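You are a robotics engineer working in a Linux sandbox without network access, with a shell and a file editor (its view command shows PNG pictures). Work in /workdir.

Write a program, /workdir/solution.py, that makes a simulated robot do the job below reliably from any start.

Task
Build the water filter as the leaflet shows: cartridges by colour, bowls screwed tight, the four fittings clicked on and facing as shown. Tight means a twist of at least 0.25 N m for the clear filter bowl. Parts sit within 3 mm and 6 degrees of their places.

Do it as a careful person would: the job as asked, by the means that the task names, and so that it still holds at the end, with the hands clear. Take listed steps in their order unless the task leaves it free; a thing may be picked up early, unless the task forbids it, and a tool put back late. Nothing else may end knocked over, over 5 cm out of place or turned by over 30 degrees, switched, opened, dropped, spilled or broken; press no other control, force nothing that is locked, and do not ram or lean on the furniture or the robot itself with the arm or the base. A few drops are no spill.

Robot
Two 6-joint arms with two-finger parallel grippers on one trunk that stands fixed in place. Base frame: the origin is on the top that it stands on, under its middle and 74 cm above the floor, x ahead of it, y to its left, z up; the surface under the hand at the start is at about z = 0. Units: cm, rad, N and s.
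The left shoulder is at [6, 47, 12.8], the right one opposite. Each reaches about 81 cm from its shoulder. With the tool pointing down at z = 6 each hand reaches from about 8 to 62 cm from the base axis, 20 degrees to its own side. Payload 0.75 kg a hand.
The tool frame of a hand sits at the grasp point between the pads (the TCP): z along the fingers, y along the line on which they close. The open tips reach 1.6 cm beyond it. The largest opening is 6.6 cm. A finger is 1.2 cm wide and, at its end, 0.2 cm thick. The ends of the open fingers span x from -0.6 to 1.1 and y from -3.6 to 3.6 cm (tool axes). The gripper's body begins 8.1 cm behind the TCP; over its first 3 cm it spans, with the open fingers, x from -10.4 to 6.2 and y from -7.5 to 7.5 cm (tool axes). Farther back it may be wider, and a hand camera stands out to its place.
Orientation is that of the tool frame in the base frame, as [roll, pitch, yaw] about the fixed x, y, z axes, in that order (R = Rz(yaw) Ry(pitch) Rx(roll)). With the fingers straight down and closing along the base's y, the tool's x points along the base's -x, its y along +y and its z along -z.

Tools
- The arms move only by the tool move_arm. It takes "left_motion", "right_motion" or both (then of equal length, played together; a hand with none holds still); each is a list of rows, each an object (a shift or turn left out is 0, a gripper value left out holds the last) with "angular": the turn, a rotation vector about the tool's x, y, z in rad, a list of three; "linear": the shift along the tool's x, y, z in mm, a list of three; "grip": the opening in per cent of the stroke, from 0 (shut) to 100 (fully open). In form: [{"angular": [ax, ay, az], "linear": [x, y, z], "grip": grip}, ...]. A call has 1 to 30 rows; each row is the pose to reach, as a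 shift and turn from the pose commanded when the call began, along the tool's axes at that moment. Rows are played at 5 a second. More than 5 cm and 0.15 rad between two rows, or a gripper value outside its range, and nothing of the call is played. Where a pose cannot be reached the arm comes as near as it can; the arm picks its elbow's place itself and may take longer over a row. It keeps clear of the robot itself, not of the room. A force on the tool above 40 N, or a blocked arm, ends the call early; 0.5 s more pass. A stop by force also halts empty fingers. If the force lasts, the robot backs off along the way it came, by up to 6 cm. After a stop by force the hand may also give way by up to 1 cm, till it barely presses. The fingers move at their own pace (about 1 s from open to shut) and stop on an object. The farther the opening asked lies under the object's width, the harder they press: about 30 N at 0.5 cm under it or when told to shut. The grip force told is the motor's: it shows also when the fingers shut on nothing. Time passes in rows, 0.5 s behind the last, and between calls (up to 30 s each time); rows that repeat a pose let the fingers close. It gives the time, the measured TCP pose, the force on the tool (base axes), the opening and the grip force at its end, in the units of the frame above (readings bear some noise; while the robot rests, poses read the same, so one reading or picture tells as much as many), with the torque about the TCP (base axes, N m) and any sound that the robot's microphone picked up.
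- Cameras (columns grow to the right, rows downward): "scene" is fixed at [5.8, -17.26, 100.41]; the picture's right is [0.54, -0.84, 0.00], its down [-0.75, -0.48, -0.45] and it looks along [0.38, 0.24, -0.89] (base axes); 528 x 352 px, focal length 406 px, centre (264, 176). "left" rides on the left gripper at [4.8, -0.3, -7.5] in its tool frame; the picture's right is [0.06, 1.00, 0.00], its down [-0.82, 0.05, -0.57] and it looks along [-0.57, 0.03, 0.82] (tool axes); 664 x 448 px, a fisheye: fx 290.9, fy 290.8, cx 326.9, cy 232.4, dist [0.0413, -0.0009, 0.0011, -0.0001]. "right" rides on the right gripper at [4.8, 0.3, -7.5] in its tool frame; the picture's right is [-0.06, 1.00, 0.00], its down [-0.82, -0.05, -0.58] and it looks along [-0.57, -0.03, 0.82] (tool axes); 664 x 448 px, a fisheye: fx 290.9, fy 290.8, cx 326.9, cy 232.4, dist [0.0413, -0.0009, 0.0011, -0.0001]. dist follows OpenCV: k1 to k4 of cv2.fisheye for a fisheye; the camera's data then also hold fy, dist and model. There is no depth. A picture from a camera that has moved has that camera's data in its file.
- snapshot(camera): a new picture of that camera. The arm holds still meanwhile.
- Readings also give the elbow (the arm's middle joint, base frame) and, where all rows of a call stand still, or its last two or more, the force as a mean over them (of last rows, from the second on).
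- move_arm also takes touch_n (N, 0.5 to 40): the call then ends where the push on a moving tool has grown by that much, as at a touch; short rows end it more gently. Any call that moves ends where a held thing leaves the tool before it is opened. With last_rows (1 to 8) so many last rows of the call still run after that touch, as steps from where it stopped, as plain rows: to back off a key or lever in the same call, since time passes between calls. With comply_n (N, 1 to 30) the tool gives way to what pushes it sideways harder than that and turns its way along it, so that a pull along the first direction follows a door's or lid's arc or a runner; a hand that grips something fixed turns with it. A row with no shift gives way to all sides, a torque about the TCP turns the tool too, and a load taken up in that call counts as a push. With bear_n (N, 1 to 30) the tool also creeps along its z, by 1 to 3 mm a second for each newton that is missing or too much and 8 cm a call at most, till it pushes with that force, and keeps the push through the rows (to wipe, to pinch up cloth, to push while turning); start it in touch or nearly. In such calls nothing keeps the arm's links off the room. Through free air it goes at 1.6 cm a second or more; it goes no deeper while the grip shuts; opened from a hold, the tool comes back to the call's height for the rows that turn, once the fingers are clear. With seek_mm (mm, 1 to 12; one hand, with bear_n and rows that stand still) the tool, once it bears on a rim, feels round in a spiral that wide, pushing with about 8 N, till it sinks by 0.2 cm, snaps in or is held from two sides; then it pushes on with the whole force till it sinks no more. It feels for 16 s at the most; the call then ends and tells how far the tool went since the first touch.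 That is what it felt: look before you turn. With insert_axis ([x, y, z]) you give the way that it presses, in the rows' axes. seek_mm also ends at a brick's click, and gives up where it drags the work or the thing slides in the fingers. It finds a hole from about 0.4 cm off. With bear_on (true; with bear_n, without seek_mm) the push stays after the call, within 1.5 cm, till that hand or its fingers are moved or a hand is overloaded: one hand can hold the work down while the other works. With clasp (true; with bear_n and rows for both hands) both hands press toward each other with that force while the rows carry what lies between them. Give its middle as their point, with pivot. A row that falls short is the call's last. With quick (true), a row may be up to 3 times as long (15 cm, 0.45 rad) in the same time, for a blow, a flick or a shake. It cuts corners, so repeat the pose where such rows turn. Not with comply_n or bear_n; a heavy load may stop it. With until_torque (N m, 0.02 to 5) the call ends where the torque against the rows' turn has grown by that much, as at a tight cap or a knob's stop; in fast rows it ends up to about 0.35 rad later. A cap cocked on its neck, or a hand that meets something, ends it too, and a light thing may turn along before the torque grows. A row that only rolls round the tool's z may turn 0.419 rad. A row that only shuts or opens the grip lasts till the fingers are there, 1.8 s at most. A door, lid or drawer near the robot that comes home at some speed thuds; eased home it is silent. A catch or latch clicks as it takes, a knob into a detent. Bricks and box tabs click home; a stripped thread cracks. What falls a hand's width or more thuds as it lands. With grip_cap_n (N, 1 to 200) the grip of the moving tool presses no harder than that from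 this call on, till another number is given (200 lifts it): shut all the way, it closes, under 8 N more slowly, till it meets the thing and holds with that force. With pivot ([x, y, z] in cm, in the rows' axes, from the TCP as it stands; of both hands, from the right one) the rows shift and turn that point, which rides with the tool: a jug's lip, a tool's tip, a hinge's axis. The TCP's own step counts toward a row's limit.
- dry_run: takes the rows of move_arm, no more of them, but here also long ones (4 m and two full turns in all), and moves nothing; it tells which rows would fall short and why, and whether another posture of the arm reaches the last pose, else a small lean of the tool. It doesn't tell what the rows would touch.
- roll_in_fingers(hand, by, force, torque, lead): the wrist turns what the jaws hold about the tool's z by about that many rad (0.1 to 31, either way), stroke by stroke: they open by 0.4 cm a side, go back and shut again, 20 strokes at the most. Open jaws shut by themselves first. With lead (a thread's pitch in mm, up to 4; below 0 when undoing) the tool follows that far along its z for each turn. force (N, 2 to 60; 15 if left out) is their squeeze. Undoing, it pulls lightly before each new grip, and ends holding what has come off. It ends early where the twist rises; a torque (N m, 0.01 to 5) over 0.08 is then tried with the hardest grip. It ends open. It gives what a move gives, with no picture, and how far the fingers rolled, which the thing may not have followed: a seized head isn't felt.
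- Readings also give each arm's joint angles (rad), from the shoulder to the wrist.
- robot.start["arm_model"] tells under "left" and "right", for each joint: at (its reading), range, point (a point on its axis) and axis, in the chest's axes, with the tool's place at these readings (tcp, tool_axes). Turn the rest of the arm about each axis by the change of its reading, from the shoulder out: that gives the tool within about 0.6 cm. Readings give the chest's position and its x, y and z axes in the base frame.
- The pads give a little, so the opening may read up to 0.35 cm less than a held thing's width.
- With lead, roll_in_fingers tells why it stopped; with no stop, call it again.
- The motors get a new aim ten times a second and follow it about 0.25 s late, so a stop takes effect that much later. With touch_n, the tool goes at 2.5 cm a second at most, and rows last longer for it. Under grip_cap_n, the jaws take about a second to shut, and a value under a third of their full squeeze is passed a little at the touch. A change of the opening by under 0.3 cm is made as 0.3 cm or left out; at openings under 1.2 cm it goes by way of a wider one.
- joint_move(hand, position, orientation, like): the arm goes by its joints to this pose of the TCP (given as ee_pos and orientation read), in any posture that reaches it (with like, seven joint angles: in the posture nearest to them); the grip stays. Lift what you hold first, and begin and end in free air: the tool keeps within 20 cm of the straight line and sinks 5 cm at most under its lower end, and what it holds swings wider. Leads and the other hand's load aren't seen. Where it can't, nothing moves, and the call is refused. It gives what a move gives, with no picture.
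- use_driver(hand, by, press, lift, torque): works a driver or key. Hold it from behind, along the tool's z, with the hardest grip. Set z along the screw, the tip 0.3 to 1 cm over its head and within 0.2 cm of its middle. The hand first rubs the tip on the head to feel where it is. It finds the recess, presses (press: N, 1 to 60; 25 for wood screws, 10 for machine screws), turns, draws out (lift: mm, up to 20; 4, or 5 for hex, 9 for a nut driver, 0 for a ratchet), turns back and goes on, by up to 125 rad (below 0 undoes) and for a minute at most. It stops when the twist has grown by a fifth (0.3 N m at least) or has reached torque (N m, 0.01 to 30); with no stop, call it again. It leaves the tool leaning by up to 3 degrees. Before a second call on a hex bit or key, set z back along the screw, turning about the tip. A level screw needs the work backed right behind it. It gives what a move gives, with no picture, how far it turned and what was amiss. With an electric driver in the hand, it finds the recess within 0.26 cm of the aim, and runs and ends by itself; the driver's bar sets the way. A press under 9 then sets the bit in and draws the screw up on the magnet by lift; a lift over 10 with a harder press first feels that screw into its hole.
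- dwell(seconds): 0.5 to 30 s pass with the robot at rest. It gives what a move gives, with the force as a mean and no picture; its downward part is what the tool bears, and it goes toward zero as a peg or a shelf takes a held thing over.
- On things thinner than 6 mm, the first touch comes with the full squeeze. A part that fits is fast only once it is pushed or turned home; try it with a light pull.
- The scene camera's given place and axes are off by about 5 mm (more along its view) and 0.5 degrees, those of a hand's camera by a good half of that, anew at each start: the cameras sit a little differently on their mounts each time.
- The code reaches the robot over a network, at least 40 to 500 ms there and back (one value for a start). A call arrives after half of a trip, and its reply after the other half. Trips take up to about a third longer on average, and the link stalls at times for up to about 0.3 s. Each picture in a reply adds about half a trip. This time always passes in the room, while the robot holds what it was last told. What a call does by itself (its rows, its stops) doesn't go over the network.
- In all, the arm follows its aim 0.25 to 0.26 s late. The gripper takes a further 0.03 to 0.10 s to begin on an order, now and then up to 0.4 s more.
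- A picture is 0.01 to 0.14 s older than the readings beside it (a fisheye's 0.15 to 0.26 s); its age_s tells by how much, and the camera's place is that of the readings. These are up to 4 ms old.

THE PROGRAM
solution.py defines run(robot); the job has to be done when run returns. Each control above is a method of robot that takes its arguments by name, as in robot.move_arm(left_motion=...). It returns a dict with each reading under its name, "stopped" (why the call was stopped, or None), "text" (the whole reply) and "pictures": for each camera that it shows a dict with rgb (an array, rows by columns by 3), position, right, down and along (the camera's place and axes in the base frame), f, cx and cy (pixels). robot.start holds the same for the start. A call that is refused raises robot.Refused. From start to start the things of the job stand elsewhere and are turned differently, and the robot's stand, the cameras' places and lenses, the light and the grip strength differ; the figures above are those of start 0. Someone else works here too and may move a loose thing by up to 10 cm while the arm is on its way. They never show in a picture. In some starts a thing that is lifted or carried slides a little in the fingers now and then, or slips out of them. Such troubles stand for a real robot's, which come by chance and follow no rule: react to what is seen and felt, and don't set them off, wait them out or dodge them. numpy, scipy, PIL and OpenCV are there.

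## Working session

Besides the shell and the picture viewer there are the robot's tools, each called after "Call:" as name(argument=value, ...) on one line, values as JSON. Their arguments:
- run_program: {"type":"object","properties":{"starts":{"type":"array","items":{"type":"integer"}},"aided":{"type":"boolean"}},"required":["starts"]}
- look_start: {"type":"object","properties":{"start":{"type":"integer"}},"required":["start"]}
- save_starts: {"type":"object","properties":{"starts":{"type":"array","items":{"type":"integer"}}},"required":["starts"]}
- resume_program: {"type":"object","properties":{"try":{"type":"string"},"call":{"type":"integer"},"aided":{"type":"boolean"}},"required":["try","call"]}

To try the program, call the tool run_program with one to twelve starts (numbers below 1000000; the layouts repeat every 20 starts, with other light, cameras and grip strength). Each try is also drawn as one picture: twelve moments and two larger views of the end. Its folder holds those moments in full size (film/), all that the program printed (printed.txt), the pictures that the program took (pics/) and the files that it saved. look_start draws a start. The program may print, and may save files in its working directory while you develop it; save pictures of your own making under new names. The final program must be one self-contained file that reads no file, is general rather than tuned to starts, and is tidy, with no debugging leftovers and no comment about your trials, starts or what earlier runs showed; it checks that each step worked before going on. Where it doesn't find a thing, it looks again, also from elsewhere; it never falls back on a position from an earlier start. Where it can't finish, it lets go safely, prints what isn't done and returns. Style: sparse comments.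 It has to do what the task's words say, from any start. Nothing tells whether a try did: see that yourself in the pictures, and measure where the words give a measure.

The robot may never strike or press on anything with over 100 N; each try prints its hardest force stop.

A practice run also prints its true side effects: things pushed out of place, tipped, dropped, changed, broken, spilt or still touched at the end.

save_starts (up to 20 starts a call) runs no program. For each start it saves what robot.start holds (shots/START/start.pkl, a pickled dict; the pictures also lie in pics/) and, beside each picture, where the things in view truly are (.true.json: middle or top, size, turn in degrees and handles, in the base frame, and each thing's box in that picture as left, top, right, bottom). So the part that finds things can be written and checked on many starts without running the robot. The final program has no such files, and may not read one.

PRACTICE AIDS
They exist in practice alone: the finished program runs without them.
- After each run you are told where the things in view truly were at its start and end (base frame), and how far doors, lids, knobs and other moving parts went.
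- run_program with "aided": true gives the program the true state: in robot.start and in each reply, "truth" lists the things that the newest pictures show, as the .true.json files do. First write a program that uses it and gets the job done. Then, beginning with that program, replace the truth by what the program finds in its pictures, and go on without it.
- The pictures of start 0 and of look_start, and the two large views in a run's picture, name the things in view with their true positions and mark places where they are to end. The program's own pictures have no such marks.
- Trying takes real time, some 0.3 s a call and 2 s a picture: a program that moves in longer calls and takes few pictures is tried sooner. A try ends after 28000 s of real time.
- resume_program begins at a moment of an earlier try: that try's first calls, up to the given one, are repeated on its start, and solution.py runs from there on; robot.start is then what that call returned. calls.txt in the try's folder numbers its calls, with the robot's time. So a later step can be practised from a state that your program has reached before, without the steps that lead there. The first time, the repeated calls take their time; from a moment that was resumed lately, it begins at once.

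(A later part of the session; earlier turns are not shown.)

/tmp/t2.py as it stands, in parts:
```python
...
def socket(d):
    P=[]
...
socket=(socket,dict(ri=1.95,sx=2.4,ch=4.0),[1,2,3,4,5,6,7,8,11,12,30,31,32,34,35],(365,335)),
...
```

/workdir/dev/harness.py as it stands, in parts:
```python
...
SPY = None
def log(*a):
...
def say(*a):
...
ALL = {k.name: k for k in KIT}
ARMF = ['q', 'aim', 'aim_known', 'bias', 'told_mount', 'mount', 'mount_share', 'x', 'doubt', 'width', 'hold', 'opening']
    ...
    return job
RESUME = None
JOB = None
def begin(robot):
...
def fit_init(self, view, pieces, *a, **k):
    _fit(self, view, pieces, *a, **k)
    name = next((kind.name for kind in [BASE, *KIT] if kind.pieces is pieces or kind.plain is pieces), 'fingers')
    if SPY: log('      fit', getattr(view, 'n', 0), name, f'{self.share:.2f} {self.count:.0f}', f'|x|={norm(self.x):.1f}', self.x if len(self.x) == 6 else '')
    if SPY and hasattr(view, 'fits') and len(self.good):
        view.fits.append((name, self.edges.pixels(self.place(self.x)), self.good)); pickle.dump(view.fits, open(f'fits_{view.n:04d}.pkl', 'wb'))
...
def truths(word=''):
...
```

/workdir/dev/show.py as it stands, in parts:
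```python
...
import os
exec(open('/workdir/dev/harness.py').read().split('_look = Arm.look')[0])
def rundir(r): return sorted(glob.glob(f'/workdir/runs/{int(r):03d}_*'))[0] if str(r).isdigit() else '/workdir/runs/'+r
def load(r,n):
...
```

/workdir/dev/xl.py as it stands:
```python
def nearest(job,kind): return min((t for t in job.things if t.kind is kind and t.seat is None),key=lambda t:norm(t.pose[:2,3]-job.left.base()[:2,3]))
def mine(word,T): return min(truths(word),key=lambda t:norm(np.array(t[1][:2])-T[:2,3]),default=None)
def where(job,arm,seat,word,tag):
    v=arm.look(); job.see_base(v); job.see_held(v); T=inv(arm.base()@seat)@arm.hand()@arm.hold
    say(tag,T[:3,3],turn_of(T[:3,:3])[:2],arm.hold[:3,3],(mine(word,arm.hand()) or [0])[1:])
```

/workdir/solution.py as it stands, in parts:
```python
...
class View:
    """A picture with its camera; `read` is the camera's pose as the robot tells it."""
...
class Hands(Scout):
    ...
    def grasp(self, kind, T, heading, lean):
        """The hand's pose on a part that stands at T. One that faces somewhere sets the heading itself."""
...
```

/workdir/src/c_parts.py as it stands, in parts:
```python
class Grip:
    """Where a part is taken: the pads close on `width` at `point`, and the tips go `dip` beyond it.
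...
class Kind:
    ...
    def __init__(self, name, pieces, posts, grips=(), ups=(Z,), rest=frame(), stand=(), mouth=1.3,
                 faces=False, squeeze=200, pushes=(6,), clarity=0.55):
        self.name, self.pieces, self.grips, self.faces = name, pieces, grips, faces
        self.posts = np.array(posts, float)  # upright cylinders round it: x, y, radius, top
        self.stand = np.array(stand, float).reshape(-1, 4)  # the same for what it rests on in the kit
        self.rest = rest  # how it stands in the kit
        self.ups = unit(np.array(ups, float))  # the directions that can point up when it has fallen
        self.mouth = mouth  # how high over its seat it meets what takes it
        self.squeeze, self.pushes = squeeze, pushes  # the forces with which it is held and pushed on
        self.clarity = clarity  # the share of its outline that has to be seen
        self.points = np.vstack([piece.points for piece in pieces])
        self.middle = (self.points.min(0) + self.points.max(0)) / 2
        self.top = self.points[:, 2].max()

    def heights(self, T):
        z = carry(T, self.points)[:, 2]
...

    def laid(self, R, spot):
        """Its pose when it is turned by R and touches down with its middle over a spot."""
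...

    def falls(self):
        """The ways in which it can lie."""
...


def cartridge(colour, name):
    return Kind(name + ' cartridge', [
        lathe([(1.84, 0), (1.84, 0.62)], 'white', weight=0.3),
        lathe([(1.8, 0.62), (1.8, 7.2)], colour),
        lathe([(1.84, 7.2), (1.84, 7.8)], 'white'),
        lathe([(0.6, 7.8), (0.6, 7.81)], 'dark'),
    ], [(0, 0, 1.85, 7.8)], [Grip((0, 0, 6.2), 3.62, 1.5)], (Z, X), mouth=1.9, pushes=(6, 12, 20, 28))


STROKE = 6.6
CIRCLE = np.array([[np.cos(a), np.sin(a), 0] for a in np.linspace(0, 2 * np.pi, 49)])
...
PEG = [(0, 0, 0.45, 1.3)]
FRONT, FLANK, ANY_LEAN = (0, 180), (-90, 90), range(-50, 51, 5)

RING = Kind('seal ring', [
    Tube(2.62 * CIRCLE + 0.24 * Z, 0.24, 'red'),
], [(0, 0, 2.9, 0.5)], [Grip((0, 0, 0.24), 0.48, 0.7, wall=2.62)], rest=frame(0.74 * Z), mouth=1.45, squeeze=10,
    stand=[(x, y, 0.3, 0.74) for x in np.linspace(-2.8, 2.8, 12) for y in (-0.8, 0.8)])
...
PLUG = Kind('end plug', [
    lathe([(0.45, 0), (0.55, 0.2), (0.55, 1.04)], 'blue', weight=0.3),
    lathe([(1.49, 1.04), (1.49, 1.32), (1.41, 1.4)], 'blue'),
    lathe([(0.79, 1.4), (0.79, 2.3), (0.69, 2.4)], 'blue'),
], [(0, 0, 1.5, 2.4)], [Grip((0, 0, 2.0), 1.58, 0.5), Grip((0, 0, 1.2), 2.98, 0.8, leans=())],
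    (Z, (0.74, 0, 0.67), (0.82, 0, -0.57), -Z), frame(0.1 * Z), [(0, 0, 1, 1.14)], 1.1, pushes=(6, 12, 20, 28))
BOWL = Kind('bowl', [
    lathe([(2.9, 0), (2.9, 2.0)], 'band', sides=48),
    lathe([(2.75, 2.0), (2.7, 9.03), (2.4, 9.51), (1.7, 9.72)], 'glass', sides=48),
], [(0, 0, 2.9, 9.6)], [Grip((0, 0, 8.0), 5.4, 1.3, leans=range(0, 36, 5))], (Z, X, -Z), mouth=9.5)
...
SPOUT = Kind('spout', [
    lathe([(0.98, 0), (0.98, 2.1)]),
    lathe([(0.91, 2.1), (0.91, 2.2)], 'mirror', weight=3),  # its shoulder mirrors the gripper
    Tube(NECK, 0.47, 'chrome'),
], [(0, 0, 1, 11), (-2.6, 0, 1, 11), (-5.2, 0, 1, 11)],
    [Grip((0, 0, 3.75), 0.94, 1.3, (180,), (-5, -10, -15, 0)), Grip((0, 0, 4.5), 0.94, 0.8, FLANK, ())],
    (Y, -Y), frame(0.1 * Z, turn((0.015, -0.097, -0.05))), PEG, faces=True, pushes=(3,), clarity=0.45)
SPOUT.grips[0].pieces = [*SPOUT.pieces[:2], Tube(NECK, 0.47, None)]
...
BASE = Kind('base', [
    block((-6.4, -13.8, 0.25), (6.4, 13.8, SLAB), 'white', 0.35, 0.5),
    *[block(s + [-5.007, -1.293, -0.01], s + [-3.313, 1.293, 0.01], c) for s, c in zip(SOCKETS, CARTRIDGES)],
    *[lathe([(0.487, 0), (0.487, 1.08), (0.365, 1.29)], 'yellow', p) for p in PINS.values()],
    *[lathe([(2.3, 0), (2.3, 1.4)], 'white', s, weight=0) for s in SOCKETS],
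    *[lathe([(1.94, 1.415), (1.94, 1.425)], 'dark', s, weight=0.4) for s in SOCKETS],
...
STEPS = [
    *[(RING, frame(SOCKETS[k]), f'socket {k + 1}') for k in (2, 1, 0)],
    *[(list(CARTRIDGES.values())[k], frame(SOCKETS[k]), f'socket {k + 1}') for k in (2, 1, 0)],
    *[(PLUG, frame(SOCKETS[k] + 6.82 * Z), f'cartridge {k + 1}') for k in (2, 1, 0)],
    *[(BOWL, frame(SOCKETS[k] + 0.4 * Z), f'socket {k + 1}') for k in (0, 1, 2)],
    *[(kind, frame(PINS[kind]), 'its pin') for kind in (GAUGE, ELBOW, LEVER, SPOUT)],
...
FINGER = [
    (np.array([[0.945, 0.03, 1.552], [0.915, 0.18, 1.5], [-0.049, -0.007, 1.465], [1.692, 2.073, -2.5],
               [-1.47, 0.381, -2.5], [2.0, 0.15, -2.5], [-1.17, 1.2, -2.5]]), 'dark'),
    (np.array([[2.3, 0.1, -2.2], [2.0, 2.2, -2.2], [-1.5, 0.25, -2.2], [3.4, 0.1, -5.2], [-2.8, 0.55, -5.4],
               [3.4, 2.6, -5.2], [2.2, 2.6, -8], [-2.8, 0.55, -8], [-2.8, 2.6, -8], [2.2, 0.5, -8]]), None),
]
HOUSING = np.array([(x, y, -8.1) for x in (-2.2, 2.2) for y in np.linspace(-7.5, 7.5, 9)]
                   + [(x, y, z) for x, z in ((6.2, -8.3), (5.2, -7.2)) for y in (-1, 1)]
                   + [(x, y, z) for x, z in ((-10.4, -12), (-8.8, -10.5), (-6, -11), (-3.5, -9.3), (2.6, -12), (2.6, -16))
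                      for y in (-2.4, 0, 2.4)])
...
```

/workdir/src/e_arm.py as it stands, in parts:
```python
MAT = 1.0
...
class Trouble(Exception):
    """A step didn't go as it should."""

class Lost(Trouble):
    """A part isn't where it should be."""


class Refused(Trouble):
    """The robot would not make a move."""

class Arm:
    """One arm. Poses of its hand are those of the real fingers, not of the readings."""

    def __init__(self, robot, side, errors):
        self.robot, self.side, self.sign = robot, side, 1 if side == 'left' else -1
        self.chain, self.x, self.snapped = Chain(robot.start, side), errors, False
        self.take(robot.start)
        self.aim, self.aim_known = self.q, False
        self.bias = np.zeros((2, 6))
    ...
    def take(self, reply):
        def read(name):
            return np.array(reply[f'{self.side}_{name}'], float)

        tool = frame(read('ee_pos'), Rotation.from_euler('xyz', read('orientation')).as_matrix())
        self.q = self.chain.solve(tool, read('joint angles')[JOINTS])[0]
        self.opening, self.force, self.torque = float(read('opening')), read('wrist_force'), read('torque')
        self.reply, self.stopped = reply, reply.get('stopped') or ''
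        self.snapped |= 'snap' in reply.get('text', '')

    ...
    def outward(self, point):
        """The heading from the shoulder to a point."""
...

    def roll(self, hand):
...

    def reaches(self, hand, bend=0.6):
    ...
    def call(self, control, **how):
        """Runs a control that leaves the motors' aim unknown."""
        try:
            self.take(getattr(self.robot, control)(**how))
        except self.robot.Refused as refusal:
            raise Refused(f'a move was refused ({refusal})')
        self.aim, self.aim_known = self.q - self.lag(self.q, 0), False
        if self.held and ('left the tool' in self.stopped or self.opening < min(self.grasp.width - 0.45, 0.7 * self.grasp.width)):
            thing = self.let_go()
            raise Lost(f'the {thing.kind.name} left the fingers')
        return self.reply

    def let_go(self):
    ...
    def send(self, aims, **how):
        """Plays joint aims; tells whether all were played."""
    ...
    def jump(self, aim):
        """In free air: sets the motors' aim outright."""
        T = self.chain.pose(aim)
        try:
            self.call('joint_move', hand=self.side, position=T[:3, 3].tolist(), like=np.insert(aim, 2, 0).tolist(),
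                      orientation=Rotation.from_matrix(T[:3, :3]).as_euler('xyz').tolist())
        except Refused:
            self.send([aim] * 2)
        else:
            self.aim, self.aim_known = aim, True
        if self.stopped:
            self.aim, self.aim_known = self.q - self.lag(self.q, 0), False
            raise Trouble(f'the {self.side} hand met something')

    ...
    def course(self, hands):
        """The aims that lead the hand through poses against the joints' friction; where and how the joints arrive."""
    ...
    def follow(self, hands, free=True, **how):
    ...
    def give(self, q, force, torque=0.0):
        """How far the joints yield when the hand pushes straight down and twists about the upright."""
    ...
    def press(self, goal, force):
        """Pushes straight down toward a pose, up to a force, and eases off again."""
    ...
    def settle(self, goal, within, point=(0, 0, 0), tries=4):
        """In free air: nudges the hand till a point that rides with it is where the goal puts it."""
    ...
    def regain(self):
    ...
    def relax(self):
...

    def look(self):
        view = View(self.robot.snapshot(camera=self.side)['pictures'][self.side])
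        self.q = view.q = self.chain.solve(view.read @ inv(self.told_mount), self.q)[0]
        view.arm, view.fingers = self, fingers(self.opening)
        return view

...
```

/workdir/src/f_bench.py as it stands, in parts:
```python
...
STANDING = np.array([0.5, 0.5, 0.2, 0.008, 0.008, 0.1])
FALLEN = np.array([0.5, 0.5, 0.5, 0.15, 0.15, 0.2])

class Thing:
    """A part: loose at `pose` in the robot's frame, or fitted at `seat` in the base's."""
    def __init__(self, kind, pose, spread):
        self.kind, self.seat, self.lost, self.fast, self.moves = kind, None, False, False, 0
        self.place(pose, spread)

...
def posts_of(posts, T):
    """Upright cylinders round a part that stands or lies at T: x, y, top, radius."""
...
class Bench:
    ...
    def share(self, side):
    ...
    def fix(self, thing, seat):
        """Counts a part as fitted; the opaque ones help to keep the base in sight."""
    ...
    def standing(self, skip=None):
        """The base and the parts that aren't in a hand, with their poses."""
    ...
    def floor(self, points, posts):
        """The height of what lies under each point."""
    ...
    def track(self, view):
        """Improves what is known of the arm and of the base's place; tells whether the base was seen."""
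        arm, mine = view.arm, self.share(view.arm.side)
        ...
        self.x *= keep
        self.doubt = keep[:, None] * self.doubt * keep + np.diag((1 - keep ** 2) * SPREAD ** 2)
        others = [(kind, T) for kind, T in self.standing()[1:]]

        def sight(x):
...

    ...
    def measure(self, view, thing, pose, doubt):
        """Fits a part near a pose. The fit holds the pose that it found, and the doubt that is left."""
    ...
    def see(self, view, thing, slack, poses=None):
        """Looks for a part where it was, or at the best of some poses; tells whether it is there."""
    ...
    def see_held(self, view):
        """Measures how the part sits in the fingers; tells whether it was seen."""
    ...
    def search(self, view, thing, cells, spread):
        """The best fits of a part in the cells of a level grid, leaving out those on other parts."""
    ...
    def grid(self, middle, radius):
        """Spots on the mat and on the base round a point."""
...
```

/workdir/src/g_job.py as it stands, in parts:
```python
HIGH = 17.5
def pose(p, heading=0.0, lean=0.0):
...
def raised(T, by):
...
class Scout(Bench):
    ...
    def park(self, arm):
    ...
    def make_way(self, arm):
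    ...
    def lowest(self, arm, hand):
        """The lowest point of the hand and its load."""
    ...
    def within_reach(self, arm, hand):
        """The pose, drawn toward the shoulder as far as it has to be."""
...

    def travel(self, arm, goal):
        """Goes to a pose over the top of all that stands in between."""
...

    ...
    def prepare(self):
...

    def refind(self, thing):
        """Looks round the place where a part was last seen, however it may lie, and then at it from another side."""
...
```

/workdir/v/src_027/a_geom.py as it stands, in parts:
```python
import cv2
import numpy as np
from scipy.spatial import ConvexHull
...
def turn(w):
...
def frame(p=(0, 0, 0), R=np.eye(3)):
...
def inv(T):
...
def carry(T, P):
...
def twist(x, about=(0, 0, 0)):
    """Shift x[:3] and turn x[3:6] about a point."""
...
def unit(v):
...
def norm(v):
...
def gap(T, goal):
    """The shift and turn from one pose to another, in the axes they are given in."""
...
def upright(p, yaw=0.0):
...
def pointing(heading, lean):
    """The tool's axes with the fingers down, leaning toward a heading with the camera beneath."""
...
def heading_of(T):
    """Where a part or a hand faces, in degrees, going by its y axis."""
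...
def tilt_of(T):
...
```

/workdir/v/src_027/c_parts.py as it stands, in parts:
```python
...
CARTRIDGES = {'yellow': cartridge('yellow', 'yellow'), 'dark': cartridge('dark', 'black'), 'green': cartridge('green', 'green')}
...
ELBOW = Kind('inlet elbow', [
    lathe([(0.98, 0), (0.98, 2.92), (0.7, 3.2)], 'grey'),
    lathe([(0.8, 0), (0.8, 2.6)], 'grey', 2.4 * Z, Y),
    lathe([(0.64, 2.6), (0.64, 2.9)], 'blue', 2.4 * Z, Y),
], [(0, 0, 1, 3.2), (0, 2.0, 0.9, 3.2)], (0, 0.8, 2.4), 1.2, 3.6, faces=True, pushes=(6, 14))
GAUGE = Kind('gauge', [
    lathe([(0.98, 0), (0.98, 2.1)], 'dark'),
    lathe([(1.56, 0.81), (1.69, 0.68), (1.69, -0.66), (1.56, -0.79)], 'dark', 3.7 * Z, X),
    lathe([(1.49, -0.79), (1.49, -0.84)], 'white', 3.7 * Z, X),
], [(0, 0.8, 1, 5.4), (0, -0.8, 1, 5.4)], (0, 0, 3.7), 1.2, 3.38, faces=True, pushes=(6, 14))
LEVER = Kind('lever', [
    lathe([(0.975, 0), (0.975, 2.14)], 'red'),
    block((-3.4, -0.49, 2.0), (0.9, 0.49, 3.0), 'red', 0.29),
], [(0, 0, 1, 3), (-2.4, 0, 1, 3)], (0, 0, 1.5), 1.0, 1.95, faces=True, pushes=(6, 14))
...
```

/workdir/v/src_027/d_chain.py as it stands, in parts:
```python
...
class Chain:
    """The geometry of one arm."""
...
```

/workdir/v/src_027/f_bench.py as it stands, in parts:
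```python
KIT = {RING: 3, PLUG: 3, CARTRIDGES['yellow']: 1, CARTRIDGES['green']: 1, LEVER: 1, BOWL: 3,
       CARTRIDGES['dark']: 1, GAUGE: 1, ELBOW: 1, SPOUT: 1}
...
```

```bash
cd /workdir; cat > src/h_hands.py <<'EOF'
SPINS = np.array([upright((0, 0, 0), np.radians(a)) for a in range(-180, 180, 10)])
Take = namedtuple('Take', 'cost arm hand grip on goal', defaults=(None,) * 3)


def jaws(opening):
    return np.vstack([(points + Y * opening / 2) * [1, side, 1] for points, _ in FINGER for side in (1, -1)])


def steep(hands):
    """Those of some poses in which the fingers point down and close about level."""
    return np.nonzero((hands[:, 2, 2] < -0.57) & (np.abs(hands[:, 2, 1]) < 0.45))[0]


def easiest(takes):
    return next((t for t in sorted(takes, key=lambda t: t.cost) if t.cost < np.inf and t.arm.reaches(t.hand)), None)


class Hands(Scout):
    """Takes parts up and carries them. A take has the hand `on` its part, and the part's `goal` in the base's frame."""

    def strain(self, arm, hand, opening, rise, posts):
        """How awkward it is to have the hand at a pose and to lift it from there."""
        wrist = hand[:3, 3] - 20 * hand[:3, 2] - arm.chain.shoulder
        far, near = max(norm(wrist), norm(wrist + Z * rise)), norm(wrist[:2])
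        if far > 59 or near < 14 or abs(arm.roll(hand)) > 165:
            return np.inf
        points = np.vstack([jaws(opening), HOUSING])
        points = carry(hand, points[points[:, 2] < 0])
        behind = 15 - carry(inv(self.base()), points)[:, 0].max()
        room = min(self.room(points, posts).min(), points[:, 2].min() - MAT, behind)
        if room < 0.2:
            return np.inf
        return max(0, far - 53) ** 2 / 5 + max(0, 24 - near) / 3 + 2 * max(0, 1.8 - room) ** 2 + 10 * abs(hand[2, 1])

    def takes(self, thing, T, leans=None):
        """The best ways to take a part that lies at T, for each arm, grip and lean."""
        posts = self.posts(thing)
        under = np.vstack([posts, self.stands])
        for grip in thing.kind.grips:
            tips = np.vstack([jaws(grip.opening), jaws(grip.width)])
            for lean in leans or grip.leans:
                hands, options = T @ np.array([grip.hand(side, lean) for side in grip.sides]), []
                for hand in hands[steep(hands)]:
                    low = carry(hand, tips[tips[:, 2] > 0])
                    lift = max(0, np.max(self.floor(low, under) + 0.02 - low[:, 2]))
                    if lift < grip.dip - 0.12:
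                        options.append((6 * lift + abs(heading_of(hand)) / 30 + abs(175 - tilt_of(hand)) / 10, raised(hand, lift)))
                for arm in self.arms:
                    takes = [Take(cost + self.strain(arm, hand, grip.opening, 4, posts), arm, hand, grip, inv(T) @ hand)
                             for cost, hand in options]
                    yield from filter(None, [easiest([t]) for t in takes] if thing.kind.faces else [easiest(takes)])

    def plan(self, thing, takes, seat, rise):
        """The easiest of some takes with which a part can be put on a seat."""
        posts, goals, options = self.posts(thing), seat[None] if thing.kind.faces else seat @ SPINS, []
        for take in takes:
            hands = self.base() @ goals @ take.on
            for k in steep(hands):
                cost = self.strain(take.arm, hands[k], take.grip.opening, rise, posts) + abs(heading_of(hands[k])) / 60
                options.append(take._replace(cost=take.cost + cost, hand=hands[k], goal=goals[k]))
        return easiest(options)

    def direct(self, thing, T, seat):
        return self.plan(thing, self.takes(thing, T), seat, thing.kind.mouth + 0.8)

    def detour(self, thing, seat):
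        """The take that sets a part down on the mat, more upright or within better reach."""
        kind, base, best = thing.kind, self.base(), (95 + tilt_of(thing.pose), None)
        takes, posts = list(self.takes(thing, thing.pose, range(-130, 131, 10))), np.vstack([self.posts(thing), self.stands])
        for strip in range(-28, 29, 8):
            spots = np.array([[x, y + strip, 0] for x in np.arange(-14, 5, 0.5) for y in np.arange(-4, 4, 0.5)])
            spot = spots[np.argmax(np.minimum(self.room(carry(base, spots), posts), 4.6) - 0.01 * np.abs(spots[:, 0] + 10))]
            for rest in (kind.laid(R, spot) for R in kind.falls()):
                room = self.room(carry(base @ rest, kind.points[::3]) * [1, 1, 0] + MAT * Z, posts).min()
                take = room > 0.3 and self.plan(thing, takes, rest, 6)
                if take and take.cost < best[0]:
                    onward = self.direct(thing, base @ rest, seat)
                    cost = take.cost + (onward.cost if onward else 100) + tilt_of(rest) + 2 * max(0, 1.2 - room)
                    best = min(best, (cost, take), key=lambda option: option[0])
        return best[1]

    def pick(self, thing, take):
        arm, grip, kind = take.arm, take.grip, thing.kind

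        def goal(height):
            return raised(thing.pose @ take.on, height)

        over = kind.heights(thing.pose)[1] + 2.6 - goal(0)[2, 3]
        self.make_way(arm)
        arm.width = grip.opening
        self.travel(arm, goal(over))
        for height, slack in ((over, 0.8), (0.45, 0.25)):
            if height < over:
                arm.move(goal(height), step=0.8)
            if not self.see(self.look(arm), thing, slack):
                raise Trouble(f'the {kind.name} is not where it was')
            arm.settle(goal(height), 0.2, tries=2)
        arm.settle(goal(0), 0.08, 1.0 * Z)
        arm.grip(0, kind.squeeze)
        if abs(arm.opening - grip.width + 0.1) > min(0.45, 0.5 * grip.width):
            raise Trouble(f'the fingers missed the {kind.name}')
        hold = inv(arm.hand()) @ thing.pose
        point, axis = carry(hold, grip.point), hold[:3, 2]
        centring = twist(np.r_[0, -grip.wall - point[1], 0, axis[1] * np.cross(Y, axis)], point)
        arm.held, arm.grasp, arm.hold = thing, grip, centring @ hold
        arm.move(raised(arm.hand(), 2.5), step=0.8)
        self.watch(arm, needed=True)

    def watch(self, arm, needed=False):
        """Looks at the base and at the part in the hand."""
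        if not self.see_held(self.look(arm)) and needed and not self.see_held(self.look(arm)):
            raise Trouble(f'the {arm.held.kind.name} is not seen in the hand')

    def offset(self, arm, goal):
        """How far the held part is from a goal."""
        return (inv(self.base()) @ arm.hand() @ arm.hold - goal)[:3, 3]

    def centred(self, arm, goal, height):
        """The hand's pose that holds its part straight over a goal."""
        return raised(self.base() @ goal, height) @ inv(arm.hold)

    def align(self, arm, goal, height, within):
        """Brings the held part over its goal by sight."""
        for _ in range(5):
            self.watch(arm, needed=True)
            if self.strain(arm, self.centred(arm, goal, 0), arm.grasp.width, 0, self.posts()) == np.inf:
                raise Trouble(f'the {arm.held.kind.name} has slid too far in the fingers')
            off = self.offset(arm, goal) - height * Z
            close = norm(off[:2]) < 0.25 and abs(off[2]) < 0.5
            if arm.settle(self.centred(arm, goal, height), within, arm.hold[:3, 3]) and close:
                return
        raise Trouble(f'the {arm.held.kind.name} would not line up')

    def set_down(self, arm, goal):
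        """Stands the held part on the mat or on its holder."""
        for height, move in ((5.5, self.travel), (1.6, Arm.move)):
            move(arm, self.centred(arm, goal, height))
            self.watch(arm)
            arm.settle(self.centred(arm, goal, height), 0.08, arm.hold[:3, 3])
        arm.move(self.centred(arm, goal, 0.5), step=0.5, free=False)
        arm.press(self.centred(arm, goal, 0), 3)
        self.watch(arm)
        self.leave(arm, self.release(arm))

    def release(self, arm):
        thing = arm.let_go()
        arm.grip(arm.grasp.opening - 0.3)
        return thing

    def leave(self, arm, thing):
        """Lifts the open hand off a part."""
        hand = arm.hand()
        arm.move(raised(hand, max(thing.kind.heights(thing.pose)[1] + 2.6 - hand[2, 3], 1)), step=0.8)

    def free_hands(self):
        """Puts back what is held, opens the fingers and lifts them clear."""
        for arm in self.arms:
            if arm.held:
                with suppress(Trouble):
                    self.set_down(arm, inv(self.base()) @ arm.held.pose)
            if arm.held:
                self.release(arm)
            if self.lowest(arm, arm.hand()) < HIGH - 2.2:
                arm.grip(arm.opening + 1.2)
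                self.climb(arm, HIGH - 1.7)
EOF
cat > src/i_job.py <<'EOF'
SHIFTS = ((0, 0), (0, 0), (-0.2, 0), (0.2, 0), (0, 0.2), (0, -0.2), (-0.4, 0), (0.4, 0))
SEATED = np.array([0.15, 0.15, 0.3, 0.03, 0.03, 0.08])
TIGHT = 0.4


class Job(Hands):
    """Builds the filter."""

    def seatings(self, thing, seat):
        """The ways in which a part may sit on its seat; a ring may hang on the rim of its socket."""
        T = self.base() @ seat
        return [T] + [T @ frame(0.68 * Z, turn(0.26 * axis)) for axis in CIRCLE[:-1:6] if thing.kind is RING]

    def review(self, arm, thing, seat):
        """Looks how a part that was let go sits on its seat, and takes the hand off it."""
        def seen():
            view = self.look(arm)
            thing.place(self.base() @ seat, SEATED)
            return self.see(view, thing, 0.05, self.seatings(thing, seat))

        near = seen()
        self.leave(arm, thing)
        if not (near or seen()):
            raise Trouble(f'the {thing.kind.name} is not seen on its seat')

    def insert(self, arm, goal):
        """Pushes the held part onto its seat. Where it stops on the rim, it is tried again a little to one side."""
        kind = arm.held.kind
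        for shift in SHIFTS:
            aim = frame((*shift, 0)) @ goal
            self.align(arm, aim, kind.mouth + 0.5, 0.05)
            arm.move(self.centred(arm, aim, kind.mouth - 0.6), step=0.4, free=False)
            if kind is PLUG or self.offset(arm, goal)[2] < kind.mouth - 0.3:
                self.watch(arm)
                for force in kind.pushes:
                    height = self.offset(arm, goal)[2] - (0.9 if force < 10 else 0.4)
                    arm.press(self.centred(arm, aim, max(0, height)), force)
                    self.watch(arm)
                    if self.offset(arm, goal)[2] < 0.12 and force >= 20:
                        break
                if self.offset(arm, goal)[2] < 0.5:
                    return
            arm.move(self.centred(arm, aim, kind.mouth + 0.6), step=0.5, free=False)
        raise Trouble(f'the {kind.name} would not go on')

    def place(self, thing, take, seat):
        kind, arm, goal = thing.kind, take.arm, take.goal
        self.pick(thing, take)
        self.travel(arm, self.centred(arm, goal, kind.mouth + 1.3))
        if kind is RING:
            self.align(arm, goal, kind.mouth + 0.5, 0.05)
        elif kind is BOWL:
            self.align(arm, goal, kind.mouth + 0.3, 0.15)
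            arm.move(self.centred(arm, goal, 2.1), step=1.0)
            self.align(arm, goal, 1.6, 0.05)
            for force in (2, 6):
                arm.press(self.centred(arm, goal, 0.5), force)
                self.watch(arm)
        else:
            self.insert(arm, goal)
        self.review(arm, self.release(arm), seat)

    def touch(self, thing, point, opening):
        """Brings fingertips over a point in the base's frame; gives the arm and its pose for a shift from that point."""
        grip, posts, options = thing.kind.grips[0], self.posts(thing), []
        for side, lean in product(grip.sides, grip.leans):
            R, edge = pointing(np.radians(side), np.radians(lean)), np.clip(lean / 5 + 1, -1, 1)
            tip = np.array([0.45 + 0.35 * edge, 0, 1.51 + 0.04 * edge])
            on = frame(point - R @ tip, R)
            options += [Take(self.strain(arm, self.base() @ on, opening, 3, posts) + abs(side) / 60 + abs(lean - grip.leans[0]) / 10
                             + norm(gap(arm.hand(), self.base() @ on)[:3]) / 30, arm, self.base() @ on, tip, on) for arm in self.arms]
        best = easiest(options)
        if not best:
            raise Trouble(f'no hand can press on the {thing.kind.name}')

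        def touching(shift):
            return self.base() @ frame(shift) @ best.on

        arm = best.arm
        self.make_way(arm)
        arm.width = grip.opening if thing.kind is SPOUT else opening
        self.travel(arm, touching((thing.kind.heights(thing.pose)[1] - MAT - point[2] + 1.2) * Z))
        if thing.kind is SPOUT:
            self.look(arm)
            arm.settle(touching((thing.kind.top - 1) * Z), 0.15, best.grip, tries=2)
            arm.move(touching(0.9 * Z), step=0.8)
        self.look(arm)
        arm.grip(opening)
        arm.regain()
        arm.settle(touching(0.9 * Z), 0.06, best.grip)
        return arm, touching

    def push_ring(self, thing, seat):
        """Pushes the high side of a ring down and off the rim of its socket."""
        T = inv(self.base()) @ thing.pose
        out = -unit(T[:3, 2] * [1, 1, 0] + 0.1 * (T - seat)[:3, 3] * [1, 1, 0])
        high = carry(T, 2.62 * unit(out @ T[:3, :3] * [1, 1, 0]) + 0.48 * Z)
        arm, touching = self.touch(thing, high - 0.08 * out, 0)
        arm.press(touching(0.25 * out - 0.7 * Z), 4)
        arm.move(touching(0.25 * out + 1.0 * Z), step=0.5, free=False)
        arm.grip(3)
        self.review(arm, thing, seat)

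    def push_home(self, thing, seat):
        height, opening = thing.kind.pushed_at
        above = (inv(self.base() @ seat) @ thing.pose)[2, 3]
        arm, touching = self.touch(thing, carry(seat, (height + above) * Z), opening)
        for force in (14, 22, 30):
            arm.press(touching(min(0.1 - above, 0) * Z), force)
            if arm.snapped:
                break
        arm.move(touching(0.9 * Z), step=0.5, free=False)
        arm.grip(thing.kind.grips[0].opening)
        self.review(arm, thing, seat)

    def sweep(self, thing, seat):
        """The arm and lean that can turn a bowl on its socket farthest, and the headings between which they can."""
        grip, posts, options = BOWL.grips[0], self.posts(thing), []
        for arm, lean in product(self.arms, grip.leans):
            run = []
            for heading in range(-140, 141, 5):
                hand = self.base() @ seat @ grip.hand(heading, lean)
                easy = self.strain(arm, hand, STROKE, 1.0, posts) < 4.5 and arm.reaches(hand)
                run = run + [heading] if easy else []
                if len(run) > 6:
                    first, last = run[-1], run[-27:][0]
                    options.append((first - last - 1.5 * lean - abs(first + last) / 20, arm, lean, first, last))
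        if not options:
            raise Trouble('no hand can turn the bowl')
        return max(options, key=lambda option: option[0])[1:]

    def stroke(self, arm, seat, degrees):
        """Turns the gripped bowl clockwise about its axis; tells whether it resists."""
        start, axis = arm.hand(), carry(self.base() @ seat, (0, 0, 0))
        angles = np.linspace(0, -np.radians(degrees), int(degrees / 5) + 2)[1:]
        aims, _, _ = arm.course([twist(np.r_[0, 0, 0, 0, 0, a], axis) @ start for a in angles])
        arm.send([aim + arm.give(aim, 5) for aim in aims + aims[-1:]], until_torque=TIGHT)
        return 'torque' in arm.stopped or arm.torque[2] > TIGHT

    def screw(self, thing, seat):
        """Turns a bowl till it has resisted twice, with a new grip between."""
        arm, lean, first, last = self.sweep(thing, seat)

        def around(heading, height=0.3):
            return raised(self.base() @ seat, height) @ BOWL.grips[0].hand(heading, lean)

        self.make_way(arm)
        arm.width = STROKE
        self.travel(arm, self.within_reach(arm, around(first, 4.7)))
        self.look(arm)
        arm.settle(self.within_reach(arm, around(first, 4.7)), 0.15, tries=2)
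        arm.move(around(first), step=0.8)
        stops = 0
        for _ in range(int(1500 / (first - last)) + 3):
            arm.grip(0)
            if abs(arm.opening - 5.3) > 0.45:
                raise Trouble('the fingers missed the bowl')
            resists = self.stroke(arm, seat, 8) or self.stroke(arm, seat, first - last - 8)
            stops = stops + 1 if resists else 0
            arm.relax()
            arm.grip(STROKE)
            if stops == 2:
                break
            self.look(arm)
            arm.regain()
            now = heading_of(inv(self.base()) @ arm.hand())
            arm.follow([around(h) for h in np.linspace(now, first, int(abs(first - now) / 7) + 2)])
        self.review(arm, thing, seat)
        thing.fast = stops == 2 and (inv(self.base() @ seat) @ thing.pose)[2, 3] < 0.25

    def advance(self, thing, seat):
        """Does what a part needs next, going by how it lies; tells when it needs nothing more."""
        kind, off = thing.kind, inv(self.base() @ seat) @ thing.pose
        aside, height, tilt, turned = norm(off[:2, 3]), off[2, 3], tilt_of(off), abs(heading_of(off)) * kind.faces
        if kind.faces and aside < 0.5:
            thing.fast = self.left.snapped or self.right.snapped
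        if thing.fast or kind is not BOWL and not kind.faces and aside < 0.3 and abs(height) < 0.2 and tilt < 5:
            return True
        if kind is RING and aside < 0.9 and abs(height) < 1.8:
            self.push_ring(thing, seat)
        elif aside < 0.5 and abs(height) < (1.0 if kind is BOWL else kind.mouth - 0.4) and tilt < 10 and turned < 3.5:
            (self.screw if kind is BOWL else self.push_home)(thing, seat)
        else:
            take = self.direct(thing, thing.pose, seat)
            awkward = not take or kind is BOWL and take.cost > 7 and not thing.moved
            detour = awkward and self.detour(thing, seat)
            if detour:
                self.pick(thing, detour)
                self.set_down(detour.arm, detour.goal)
                thing.moved = True
            elif take:
                self.place(thing, take, seat)
            else:
                raise Trouble(f'no hand can take the {kind.name} to its place')
        return False

    def fit(self, kind, seat):
        parts = [t for t in self.things if t.kind is kind and t.seat is None]
        if not parts:
            raise Trouble(f'no {kind.name} was found')
        thing = min(parts, key=lambda t: norm(t.pose[:2, 3] - self.base()[:2, 3]))
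        self.left.snapped = self.right.snapped = False
        for _ in range(12):
            if thing.lost:
                self.free_hands()
                self.refind(thing, self.seatings(thing, seat))
            try:
                if self.advance(thing, seat):
                    return self.fix(thing, seat)
            except Trouble as trouble:
                print(f'Trying again: {trouble}.')
                thing.lost = True
        raise Trouble(f'the {kind.name} could not be fitted')

    def to_do(self):
        return [step for step in STEPS if not any(thing.seat is step[1] for thing in self.things)]

    def finish(self):
        with suppress(Trouble):
            self.free_hands()
        for arm in self.arms:
            with suppress(Trouble):
                self.park(arm)
        for kind, _, place in self.to_do():
            print(f'Not done: the {kind.name} on {place}.')


def run(robot):
    job = Job(robot)
    try:
        job.prepare()
        for kind, seat, _ in job.to_do():
            job.fit(kind, seat)
    except Trouble as trouble:
        print(f'Stopped: {trouble}.')
    job.finish()
EOF
python3 - <<'EOF'
import re
def sub(f,a,b,n=1):
    s=open(f).read(); assert a in s,(f,a); open(f,'w').write(s.replace(a,b) if n==0 else s.replace(a,b,n))
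sub('src/a_geom.py','import cv2\n','from collections import namedtuple\nfrom contextlib import suppress\nfrom itertools import product\n\nimport cv2\n')
f='src/c_parts.py'
sub(f,"faces=False, squeeze=200, pushes=(6,), clarity=0.55):","faces=False, squeeze=200, pushes=(6,), pushed_at=None, clarity=0.55):")
sub(f,"        self.top = self.points[:, 2].max()\n","        self.top = self.points[:, 2].max()\n        self.pushed_at = pushed_at or (self.top, 0)  # the height and the opening at which fingertips push it home\n")
sub(f,"(Z, X), mouth=1.9, pushes=(6, 12, 20, 28))","(Z, X),\n        mouth=1.9, pushes=(6, 12, 20, 28), pushed_at=(7.8, 2.0))")
sub(f,"PEG, faces=True, pushes=(3,), clarity=0.45)","PEG,\n    faces=True, pushes=(3,), pushed_at=(2.2, 1.15), clarity=0.45)")
sub(f,"Grip((0, 0, 4.5), 0.94, 0.8, FLANK, ())","Grip((0, 0, 4.5), 0.94, 0.8, FLANK, (-50, -45, 45, 50))")
sub(f,"range(-50, 51, 5)","sorted(range(-50, 51, 5), key=abs)")
f='src/e_arm.py'
sub(f,'''class Lost(Trouble):
    """A part isn't where it should be."""


''','')
sub(f,"raise Lost(","raise Trouble(")
sub(f,"""        view = View(self.robot.snapshot(camera=self.side)['pictures'][self.side])
""","""        reply = self.robot.snapshot(camera=self.side)
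        view = View(reply['pictures'][self.side])
        self.snapped |= 'snap' in sounds(reply)
""")
sub(f,"self.snapped |= 'snap' in reply.get('text', '')","self.snapped |= 'snap' in sounds(reply)")
sub(f,'''class Arm:''','''def sounds(reply):
    return reply.get('text', '').partition('heard:')[2].partition('\\n')[0]


class Arm:''')
f='src/f_bench.py'
sub(f,"self.kind, self.seat, self.lost, self.fast, self.moves = kind, None, False, False, 0","self.kind, self.seat, self.lost, self.fast, self.moved = kind, None, False, False, False")
sub(f,"others = [(kind, T) for kind, T in self.standing()[1:]]","others = self.standing()[1:]")
f='src/g_job.py'
s=open(f).read()
a=s.index("    def travel("); b=s.index("    def look(")
s=s[:a]+'''    def over(self, arm, hand, level):
        """The pose, raised till the hand and its load are above a level."""
        return self.within_reach(arm, raised(hand, max(0, level - self.lowest(arm, hand))))

    def climb(self, arm, level):
        if self.lowest(arm, arm.hand()) < level - 0.5:
            arm.move(self.over(arm, arm.hand(), level))

    def travel(self, arm, goal):
        """Goes to a pose over the top of all that stands in between."""
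        start = arm.hand()
        way = gap(start, goal)
        line = start[:3, 3] + np.linspace(0, 1, 20)[:, None] * way[:3]
        tops = [kind.heights(T)[1] for kind, T in self.standing()
                if np.linalg.norm(line[:, :2] - T[:2, 3], axis=1).min() < (18 if kind is BASE else 11)]
        unknown = not self.things or any(thing.lost and thing is not arm.held for thing in self.things)
        level = HIGH - 1.7 if unknown else max(tops, default=MAT) + 2.0
        if norm(way[:2]) < 1.5 and norm(way[3:]) < 0.2:
            level = MAT
        self.climb(arm, level)
        arm.regain()
        stops = [self.over(arm, goal, level)] if self.lowest(arm, goal) < level - 0.1 else []
        if abs(arm.roll(goal) - arm.roll(start)) > 120:
            middle = (arm.hand()[:3, 3] + goal[:3, 3]) / 2
            heading = arm.outward(middle) + (arm.roll(goal) + arm.roll(start)) / 2
            stops.insert(0, self.over(arm, pose(middle, heading), level))
        if not arm.move(*stops, goal):
            raise Trouble(f'the {arm.side} arm was stopped on its way')

'''+s[b:]
a=s.index("    def refind(")
s=s[:a]+'''    def sightings(self, view, thing, poses, spot):
        """Fits of a part that was lost: at the given poses, else anywhere round a spot and however it may lie."""
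        kind, spots = thing.kind, self.grid(spot, 13)
        fits = [self.measure(view, thing, T, np.diag(LIKELY ** 2)) for T in poses]
        yield from sorted((f for f in fits if f.share > kind.clarity + 0.15 and f.count > 25), key=lambda f: -f.share)[:1]
        fits = self.search(view, thing, [upright(p, self.x[-1]) @ kind.rest for p in spots], STANDING)[:1]
        fits += self.search(view, thing, [kind.laid(R, p) for p in spots for R in kind.falls()], FALLEN)[:2]
        yield from sorted(fits, key=lambda f: -f.share)

    def refind(self, thing, poses):
        """Looks round the place where a part was last seen, and then at it from another side."""
        last, poses = thing.middle(), [thing.pose, *poses]
        for x, y, heading in ((0, 0, 0), (0, 0, 50), (-9, 0, 0), (0, 12, 0), (0, -12, 0), (7, 0, -30),
                              (-10, 14, 0), (-10, -14, 0), (0, 26, 0), (0, -26, 0), (-20, 0, 0)):
            spot = np.r_[last[:2] + (x, y), HIGH]
            arm = min(self.arms, key=lambda a: norm(a.chain.shoulder - spot))
            self.make_way(arm)
            arm.width = STROKE
            for fit in self.sightings(self.look(arm, pose(spot, -heading * arm.sign)), thing, poses, spot):
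                thing.pose, thing.doubt = fit.pose, fit.doubt
                turned = heading_of(arm.hand()) - np.copysign(60, arm.roll(arm.hand()))
                if self.see(self.look(arm, pose(np.r_[thing.middle()[:2], HIGH], turned)), thing, 0.15):
                    thing.lost = False
                    return
        raise Trouble(f'the {thing.kind.name} was not found again')
'''
open(f,'w').write(s)
sub('src/f_bench.py',"FALLEN =","LIKELY = np.array([0.5, 0.5, 0.3, 0.03, 0.03, 0.1])\nFALLEN =")
EOF
python3 dev/build.py && python3 -c "import solution" && wc -l solution.py; cat dev/data.py; grep -h "heard" runs/027_start1/log.txt | sed -E 's/.*(heard[^|]*).*/\1/' | sort | uniq -c; ls shots; ls shots/0
```

```text
1543 solution.py
import sys; sys.path.insert(0,'/workdir/dev')
import pickle, numpy as np, cv2
from mont import *
np.set_printoptions(precision=3,suppress=True,linewidth=170)
def snaps(run):
    st,L=pickle.load(open(f'/workdir/runs/{run}/log.pkl','rb'))
    out=[]
    for l in L:
        if l[0]=='snap':
            c,p=list(l[2]['pictures'].items())[0]; out.append((c,l[1],p,l[3]))
    return st,out
      3 heard: snap
0
1
10
11
12
13
14
15
16
17
18
19
2
3
4
5
6
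7
8
9
pics
start.pkl
```

```bash
cd /workdir; python3 - <<'EOF'
s=open('dev/harness.py').read()
a=s.index("ARMF ="); b=s.index("RESUME = None")
s=s[:a]+'''ARMF = ['q', 'aim', 'aim_known', 'bias', 'told_mount', 'mount', 'mount_share', 'width', 'hold', 'opening', 'looked_from', 'snapped', 'stopped', 'torque', 'force']
GRIPS = [g for k in KIT for g in k.grips]
def state(job):
    return dict(n=SPY.n, model={k: SPY.start[k] for k in ('arm_model', 'chest position', 'chest axes')}, x=job.x, doubt=job.doubt, stands=job.stands,
        things=[(t.kind.name, {k: v for k, v in vars(t).items() if k != 'kind'}) for t in job.things],
        arms=[({k: getattr(a, k) for k in ARMF}, job.things.index(a.held) if a.held else None, GRIPS.index(a.grasp) if a.grasp else None) for a in job.arms])
def mark(job, tag):
    pickle.dump(state(job), open(f'ck_{tag}.pkl', 'wb')); log('CHECKPOINT', tag, SPY.n, 'clock', SPY.clock)
def restore(robot, s):
    job = Job.__new__(Job); job.robot = robot; job.things = []
    job.x, job.doubt, job.stands, job.landmarks = s['x'].copy(), s['doubt'].copy(), s['stands'], list(BASE.pieces)
    for name, d in s['things']:
        t = Thing(ALL[name], frame(), STANDING); vars(t).update(d); job.things.append(t)
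        if t.seat is not None: job.fix(t, next(st[1] for st in STEPS if st[0] is t.kind and norm((st[1] - t.seat)[:3, 3]) < 1))
    job.arms = []
    for side, (d, h, g) in zip(('left', 'right'), s['arms']):
        a = Arm.__new__(Arm); vars(a).update(d); a.robot, a.side, a.sign = robot, side, 1 if side == 'left' else -1
        a.chain = Chain(s['model'], side); a.held = None if h is None else job.things[h]; a.grasp = None if g is None else GRIPS[g]
        a.x = job.x[job.share(side)]; job.arms.append(a)
    job.left, job.right = job.arms
    return job
'''+s[b:]
s=s.replace("""    name = next((kind.name for kind in [BASE, *KIT] if kind.pieces is pieces or kind.plain is pieces), 'fingers')""",
"""    name = next((kind.name for kind in [BASE, *KIT] if kind.pieces[0] is pieces[0]), 'fingers')""")
open('dev/harness.py','w').write(s)
open('dev/xl.py','w').write('''def mine(word,T): return min(truths(word),key=lambda t:norm(np.array(t[1][:2])-T[:2,3]),default=None)
def nearest(job,kind): return min((t for t in job.things if t.kind is kind and t.seat is None),key=lambda t:norm(t.pose[:2,3]-job.base()[:2,3]))
def brief(a):
    if isinstance(a,Arm): return a.side
    if isinstance(a,Thing): return a.kind.name+brief(a.pose)
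    if isinstance(a,Kind): return a.name
    if isinstance(a,Take): return f'<{a.cost:.1f} {a.arm.side} g{GRIPS.index(a.grip) if a.grip in GRIPS else ""} lean {180-tilt_of(a.on):.0f} side {heading_of(a.on):.0f} hand h{heading_of(a.hand):.0f} l{180-tilt_of(a.hand):.0f} goal {brief(a.goal)}>'
    if isinstance(a,np.ndarray): return f'{a[:3,3]}t{tilt_of(a):.0f}h{heading_of(a):.0f}' if a.shape==(4,4) else str(a)
    if isinstance(a,(list,tuple)): return '('+' '.join(brief(x) for x in a[:6])+')'
    if isinstance(a,float): return f'{a:.2f}'
    return 'view' if isinstance(a,View) else 'fn' if callable(a) else str(a)
def traced(cls,name,loud=False):
    f=getattr(cls,name)
    def g(self,*a,**k):
        try: r=f(self,*a,**k)
        except Exception as e:
            if not getattr(e,'told',0): e.told=1; log(f'!! {SPY.n} {name}: {type(e).__name__} {e}')
            raise
        (say if loud else log)(f'{SPY.n} {name}',brief(a),'->',brief(r)); return r
    setattr(cls,name,g)
for _n in 'insert set_down push_home touch screw sweep stroke pick align release detour refind push_ring offset find_base calibrate survey travel free_hands advance'.split(): traced(Job,_n)
traced(Arm,'press'); traced(Arm,'settle')
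_jfit=Job.fit
def jfit(self,kind,seat,*a):
    mark(self,f'{SPY.n:04d}'); log('=====',kind.name,seat[:3,3]); return _jfit(self,kind,seat,*a)
Job.fit=jfit
_watch=Job.watch
def watch(self,arm,*a,**k):
    try: return _watch(self,arm,*a,**k)
    finally:
        if arm.held:
            T=arm.hand()@arm.hold; log('   held',brief(T),'hold',arm.hold[:3,3],'lean',round(180-tilt_of(arm.hold),1),'truth',mine(arm.held.kind.name.split()[-1],T))
Job.watch=watch
_review=Job.review
def review(self,arm,thing,seat):
    _review(self,arm,thing,seat); off=inv(self.base()@seat)@thing.pose
    log(f'{SPY.n} REVIEW',thing.kind.name,off[:3,3],f'tilt {tilt_of(off):.1f} yaw {heading_of(off):.1f}','truth',mine(thing.kind.name.split()[-1],thing.pose),'base',self.x[-3:]*[1,1,57.3],truths('base'))
Job.review=review
_place=Job.place
def place(self,thing,take,seat):
    log(f'{SPY.n} PLACE',brief(thing),brief(take)); return _place(self,thing,take,seat)
Job.place=place
''')
open('dev/full.py','w').write('''ONLY=None
def run(robot):
    job=begin(robot); t0=time.time()
    try:
        if not RESUME: job.prepare()
        bad=[]
        for kind,seat,place in job.to_do():
            if ONLY and kind not in ONLY: continue
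            if kind is PLUG and any(k in CARTRIDGES.values() and abs(y-seat[1,3])<1 for k,y in bad): continue
            try: job.fit(kind,seat)
            except Trouble as e:
                say('SKIP',SPY.n,kind.name,place,e); bad.append((kind,seat[1,3]))
                job.free_hands()
                for arm in job.arms: job.park(arm)
                job.things=[t for t in job.things if not t.lost]
                SPY.snapshot(camera='scene'); log('TRUTH',truths())
    except Trouble as e: say('Stopped:',e)
    except Exception: say(traceback.format_exc()[-900:])
    mark(job,'end')
    if ONLY: job.to_do=lambda: []
    job.finish(); SPY.snapshot(camera='scene'); log('TRUTH',truths()); say('calls',SPY.n,'pics',SPY.snaps,'real',round(time.time()-t0))
''')
open('dev/plans.py','w').write('''"""offline: the plans for the true layouts"""
import sys; sys.path.insert(0,'/workdir/dev')
from show import *
exec(open('/workdir/dev/xl.py').read().split('def traced')[0])
class R:
    def __init__(s,n): s.start=pickle.load(open(f'/workdir/shots/{n}/start.pkl','rb'))
def layout(n):
    job=Job(R(n)); T=json.load(open(glob.glob(f'/workdir/shots/{n}/pics/*scene*.true.json')[0])); T=T['things'] if isinstance(T,dict) else T
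    b=next(t for t in T if 'base' in t['name']); job.x[-3:]=*b['centre'][:2],np.radians((b['yaw']+45)%90-45)
    L=[(RING,-13,y) for y in (18.5,26,33.5)]+[(PLUG,-4.5,y) for y in (18.5,26,33.5)]+[(CARTRIDGES[c],3.5,y) for c,y in (('green',18.5),('yellow',26),('dark',33.5))]
    L+=[(BOWL,3,-20),(BOWL,3,-30),(BOWL,-6,-33.5),(ELBOW,-13,8),(GAUGE,-13,-1),(LEVER,-11.75,-9.5),(SPOUT,-9,-21.5)]
    for k,x,y in L:
        P=job.base()@frame((x,y,0)); job.things.append(Thing(k,P@k.rest,STANDING)); job.stands=np.vstack([job.stands,posts_of(k.stand,P)])
    return job
def walk(job,thing,seat,out):
    for _ in range(4):
        take=job.direct(thing,thing.pose,seat)
        det=(not take or thing.kind is BOWL and take.cost>7 and not thing.moved) and job.detour(thing,seat)
        if det: out.append('VIA'+brief(det)); thing.pose=job.base()@det.goal; thing.moved=True
        else: out.append(brief(take).split(' goal')[0]); return take
if __name__=='__main__':
  for n in map(int,sys.argv[1:]):
    job=layout(n); print('start',n,job.x[-3:])
    for kind,seat,place in STEPS:
        t0=time.time(); thing=nearest(job,kind); out=[]; walk(job,thing,seat,out); thing.pose=job.base()@seat
        if kind is BOWL: out.append(brief(job.sweep(thing,seat)))
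        job.fix(thing,seat); print('  ',kind.name[-9:],place[-1],*out,f'{time.time()-t0:.1f}s')
''')
EOF
python3 dev/plans.py 0 8
```

```text
start 0 [40.4  -2.5   0.02]
   seal ring 3 <7.8 right g0 lean 40 side 80 hand h1 l40 0.2s
   seal ring 2 <4.9 left g0 lean 30 side -0 hand h-9 l30 0.2s
   seal ring 1 <0.9 left g0 lean 5 side -0 hand h1 l5 0.2s
   cartridge 3 <6.3 left g4 lean 50 side -0 hand h-59 l50 0.1s
   cartridge 2 <3.7 left g8 lean 35 side -0 hand h-39 l35 0.2s
   cartridge 1 <1.6 left g3 lean 15 side -0 hand h-19 l15 0.2s
   end plug 3 <6.3 left g1 lean 50 side -0 hand h-59 l50 0.2s
   end plug 2 <3.8 left g1 lean 35 side -0 hand h-39 l35 0.2s
   end plug 1 <1.9 left g1 lean 20 side -0 hand h-19 l20 0.2s
   bowl 1 VIA<2.0 right g7 lean 20 side -0 hand h21 l20 goal [-10.5   4.    0. ]t0h20> <3.0 left g7 lean 30 side -20 hand h-19 l30 (left 10 25 -105) 19.9s
   bowl 2 <4.3 right g7 lean 30 side -0 hand h51 l30 (right 20 105 0) 0.3s
   bowl 3 <2.0 right g7 lean 20 side -0 hand h21 l20 (right 0 65 -65) 0.5s
   gauge n <2.4 left g9 lean 20 side -0 hand h1 l20 0.2s
   let elbow n <0.4 left g11 lean 5 side -0 hand h1 l5 0.3s
   lever n <0.1 right g5 lean 5 side -0 hand h1 l5 0.1s
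   spout n <9.5 right g13 lean 45 side 90 hand h91 l45 0.0s
start 8 [35.   -4.5   0.03]
   seal ring 3 <6.3 right g0 lean 45 side 40 hand h2 l45 0.2s
   seal ring 2 <4.4 left g0 lean 20 side 0 hand h-38 l20 0.2s
   seal ring 1 <1.6 left g0 lean 0 side 0 hand h2 l0 0.2s
   cartridge 3 <5.8 left g4 lean 50 side 0 hand h-58 l50 0.2s
   cartridge 2 <3.4 left g8 lean 30 side 0 hand h-38 l30 0.1s
   cartridge 1 <1.1 left g3 lean 10 side 0 hand h-18 l10 0.2s
   end plug 3 <5.8 left g1 lean 50 side 0 hand h-58 l50 0.2s
   end plug 2 <3.6 left g1 lean 30 side 0 hand h-48 l30 0.2s
   end plug 1 <1.4 left g1 lean 15 side 0 hand h-18 l15 0.2s
   bowl 1 <4.9 right g7 lean 35 side 0 hand h52 l35 (left 0 40 -90) 1.0s
   bowl 2 <2.8 right g7 lean 20 side 0 hand h42 l20 (right 0 125 -5) 0.5s
   bowl 3 <0.6 right g7 lean 5 side 0 hand h12 l5 (right 0 65 -65) 0.6s
   gauge n <0.7 right g9 lean 10 side 0 hand h2 l10 0.2s
   let elbow n <0.5 left g11 lean 5 side 0 hand h2 l5 0.3s
   lever n <0.2 right g5 lean 5 side 0 hand h2 l5 0.1s
   spout n <10.0 right g12 lean 5 side 180 hand h-178 l5 0.0s
```

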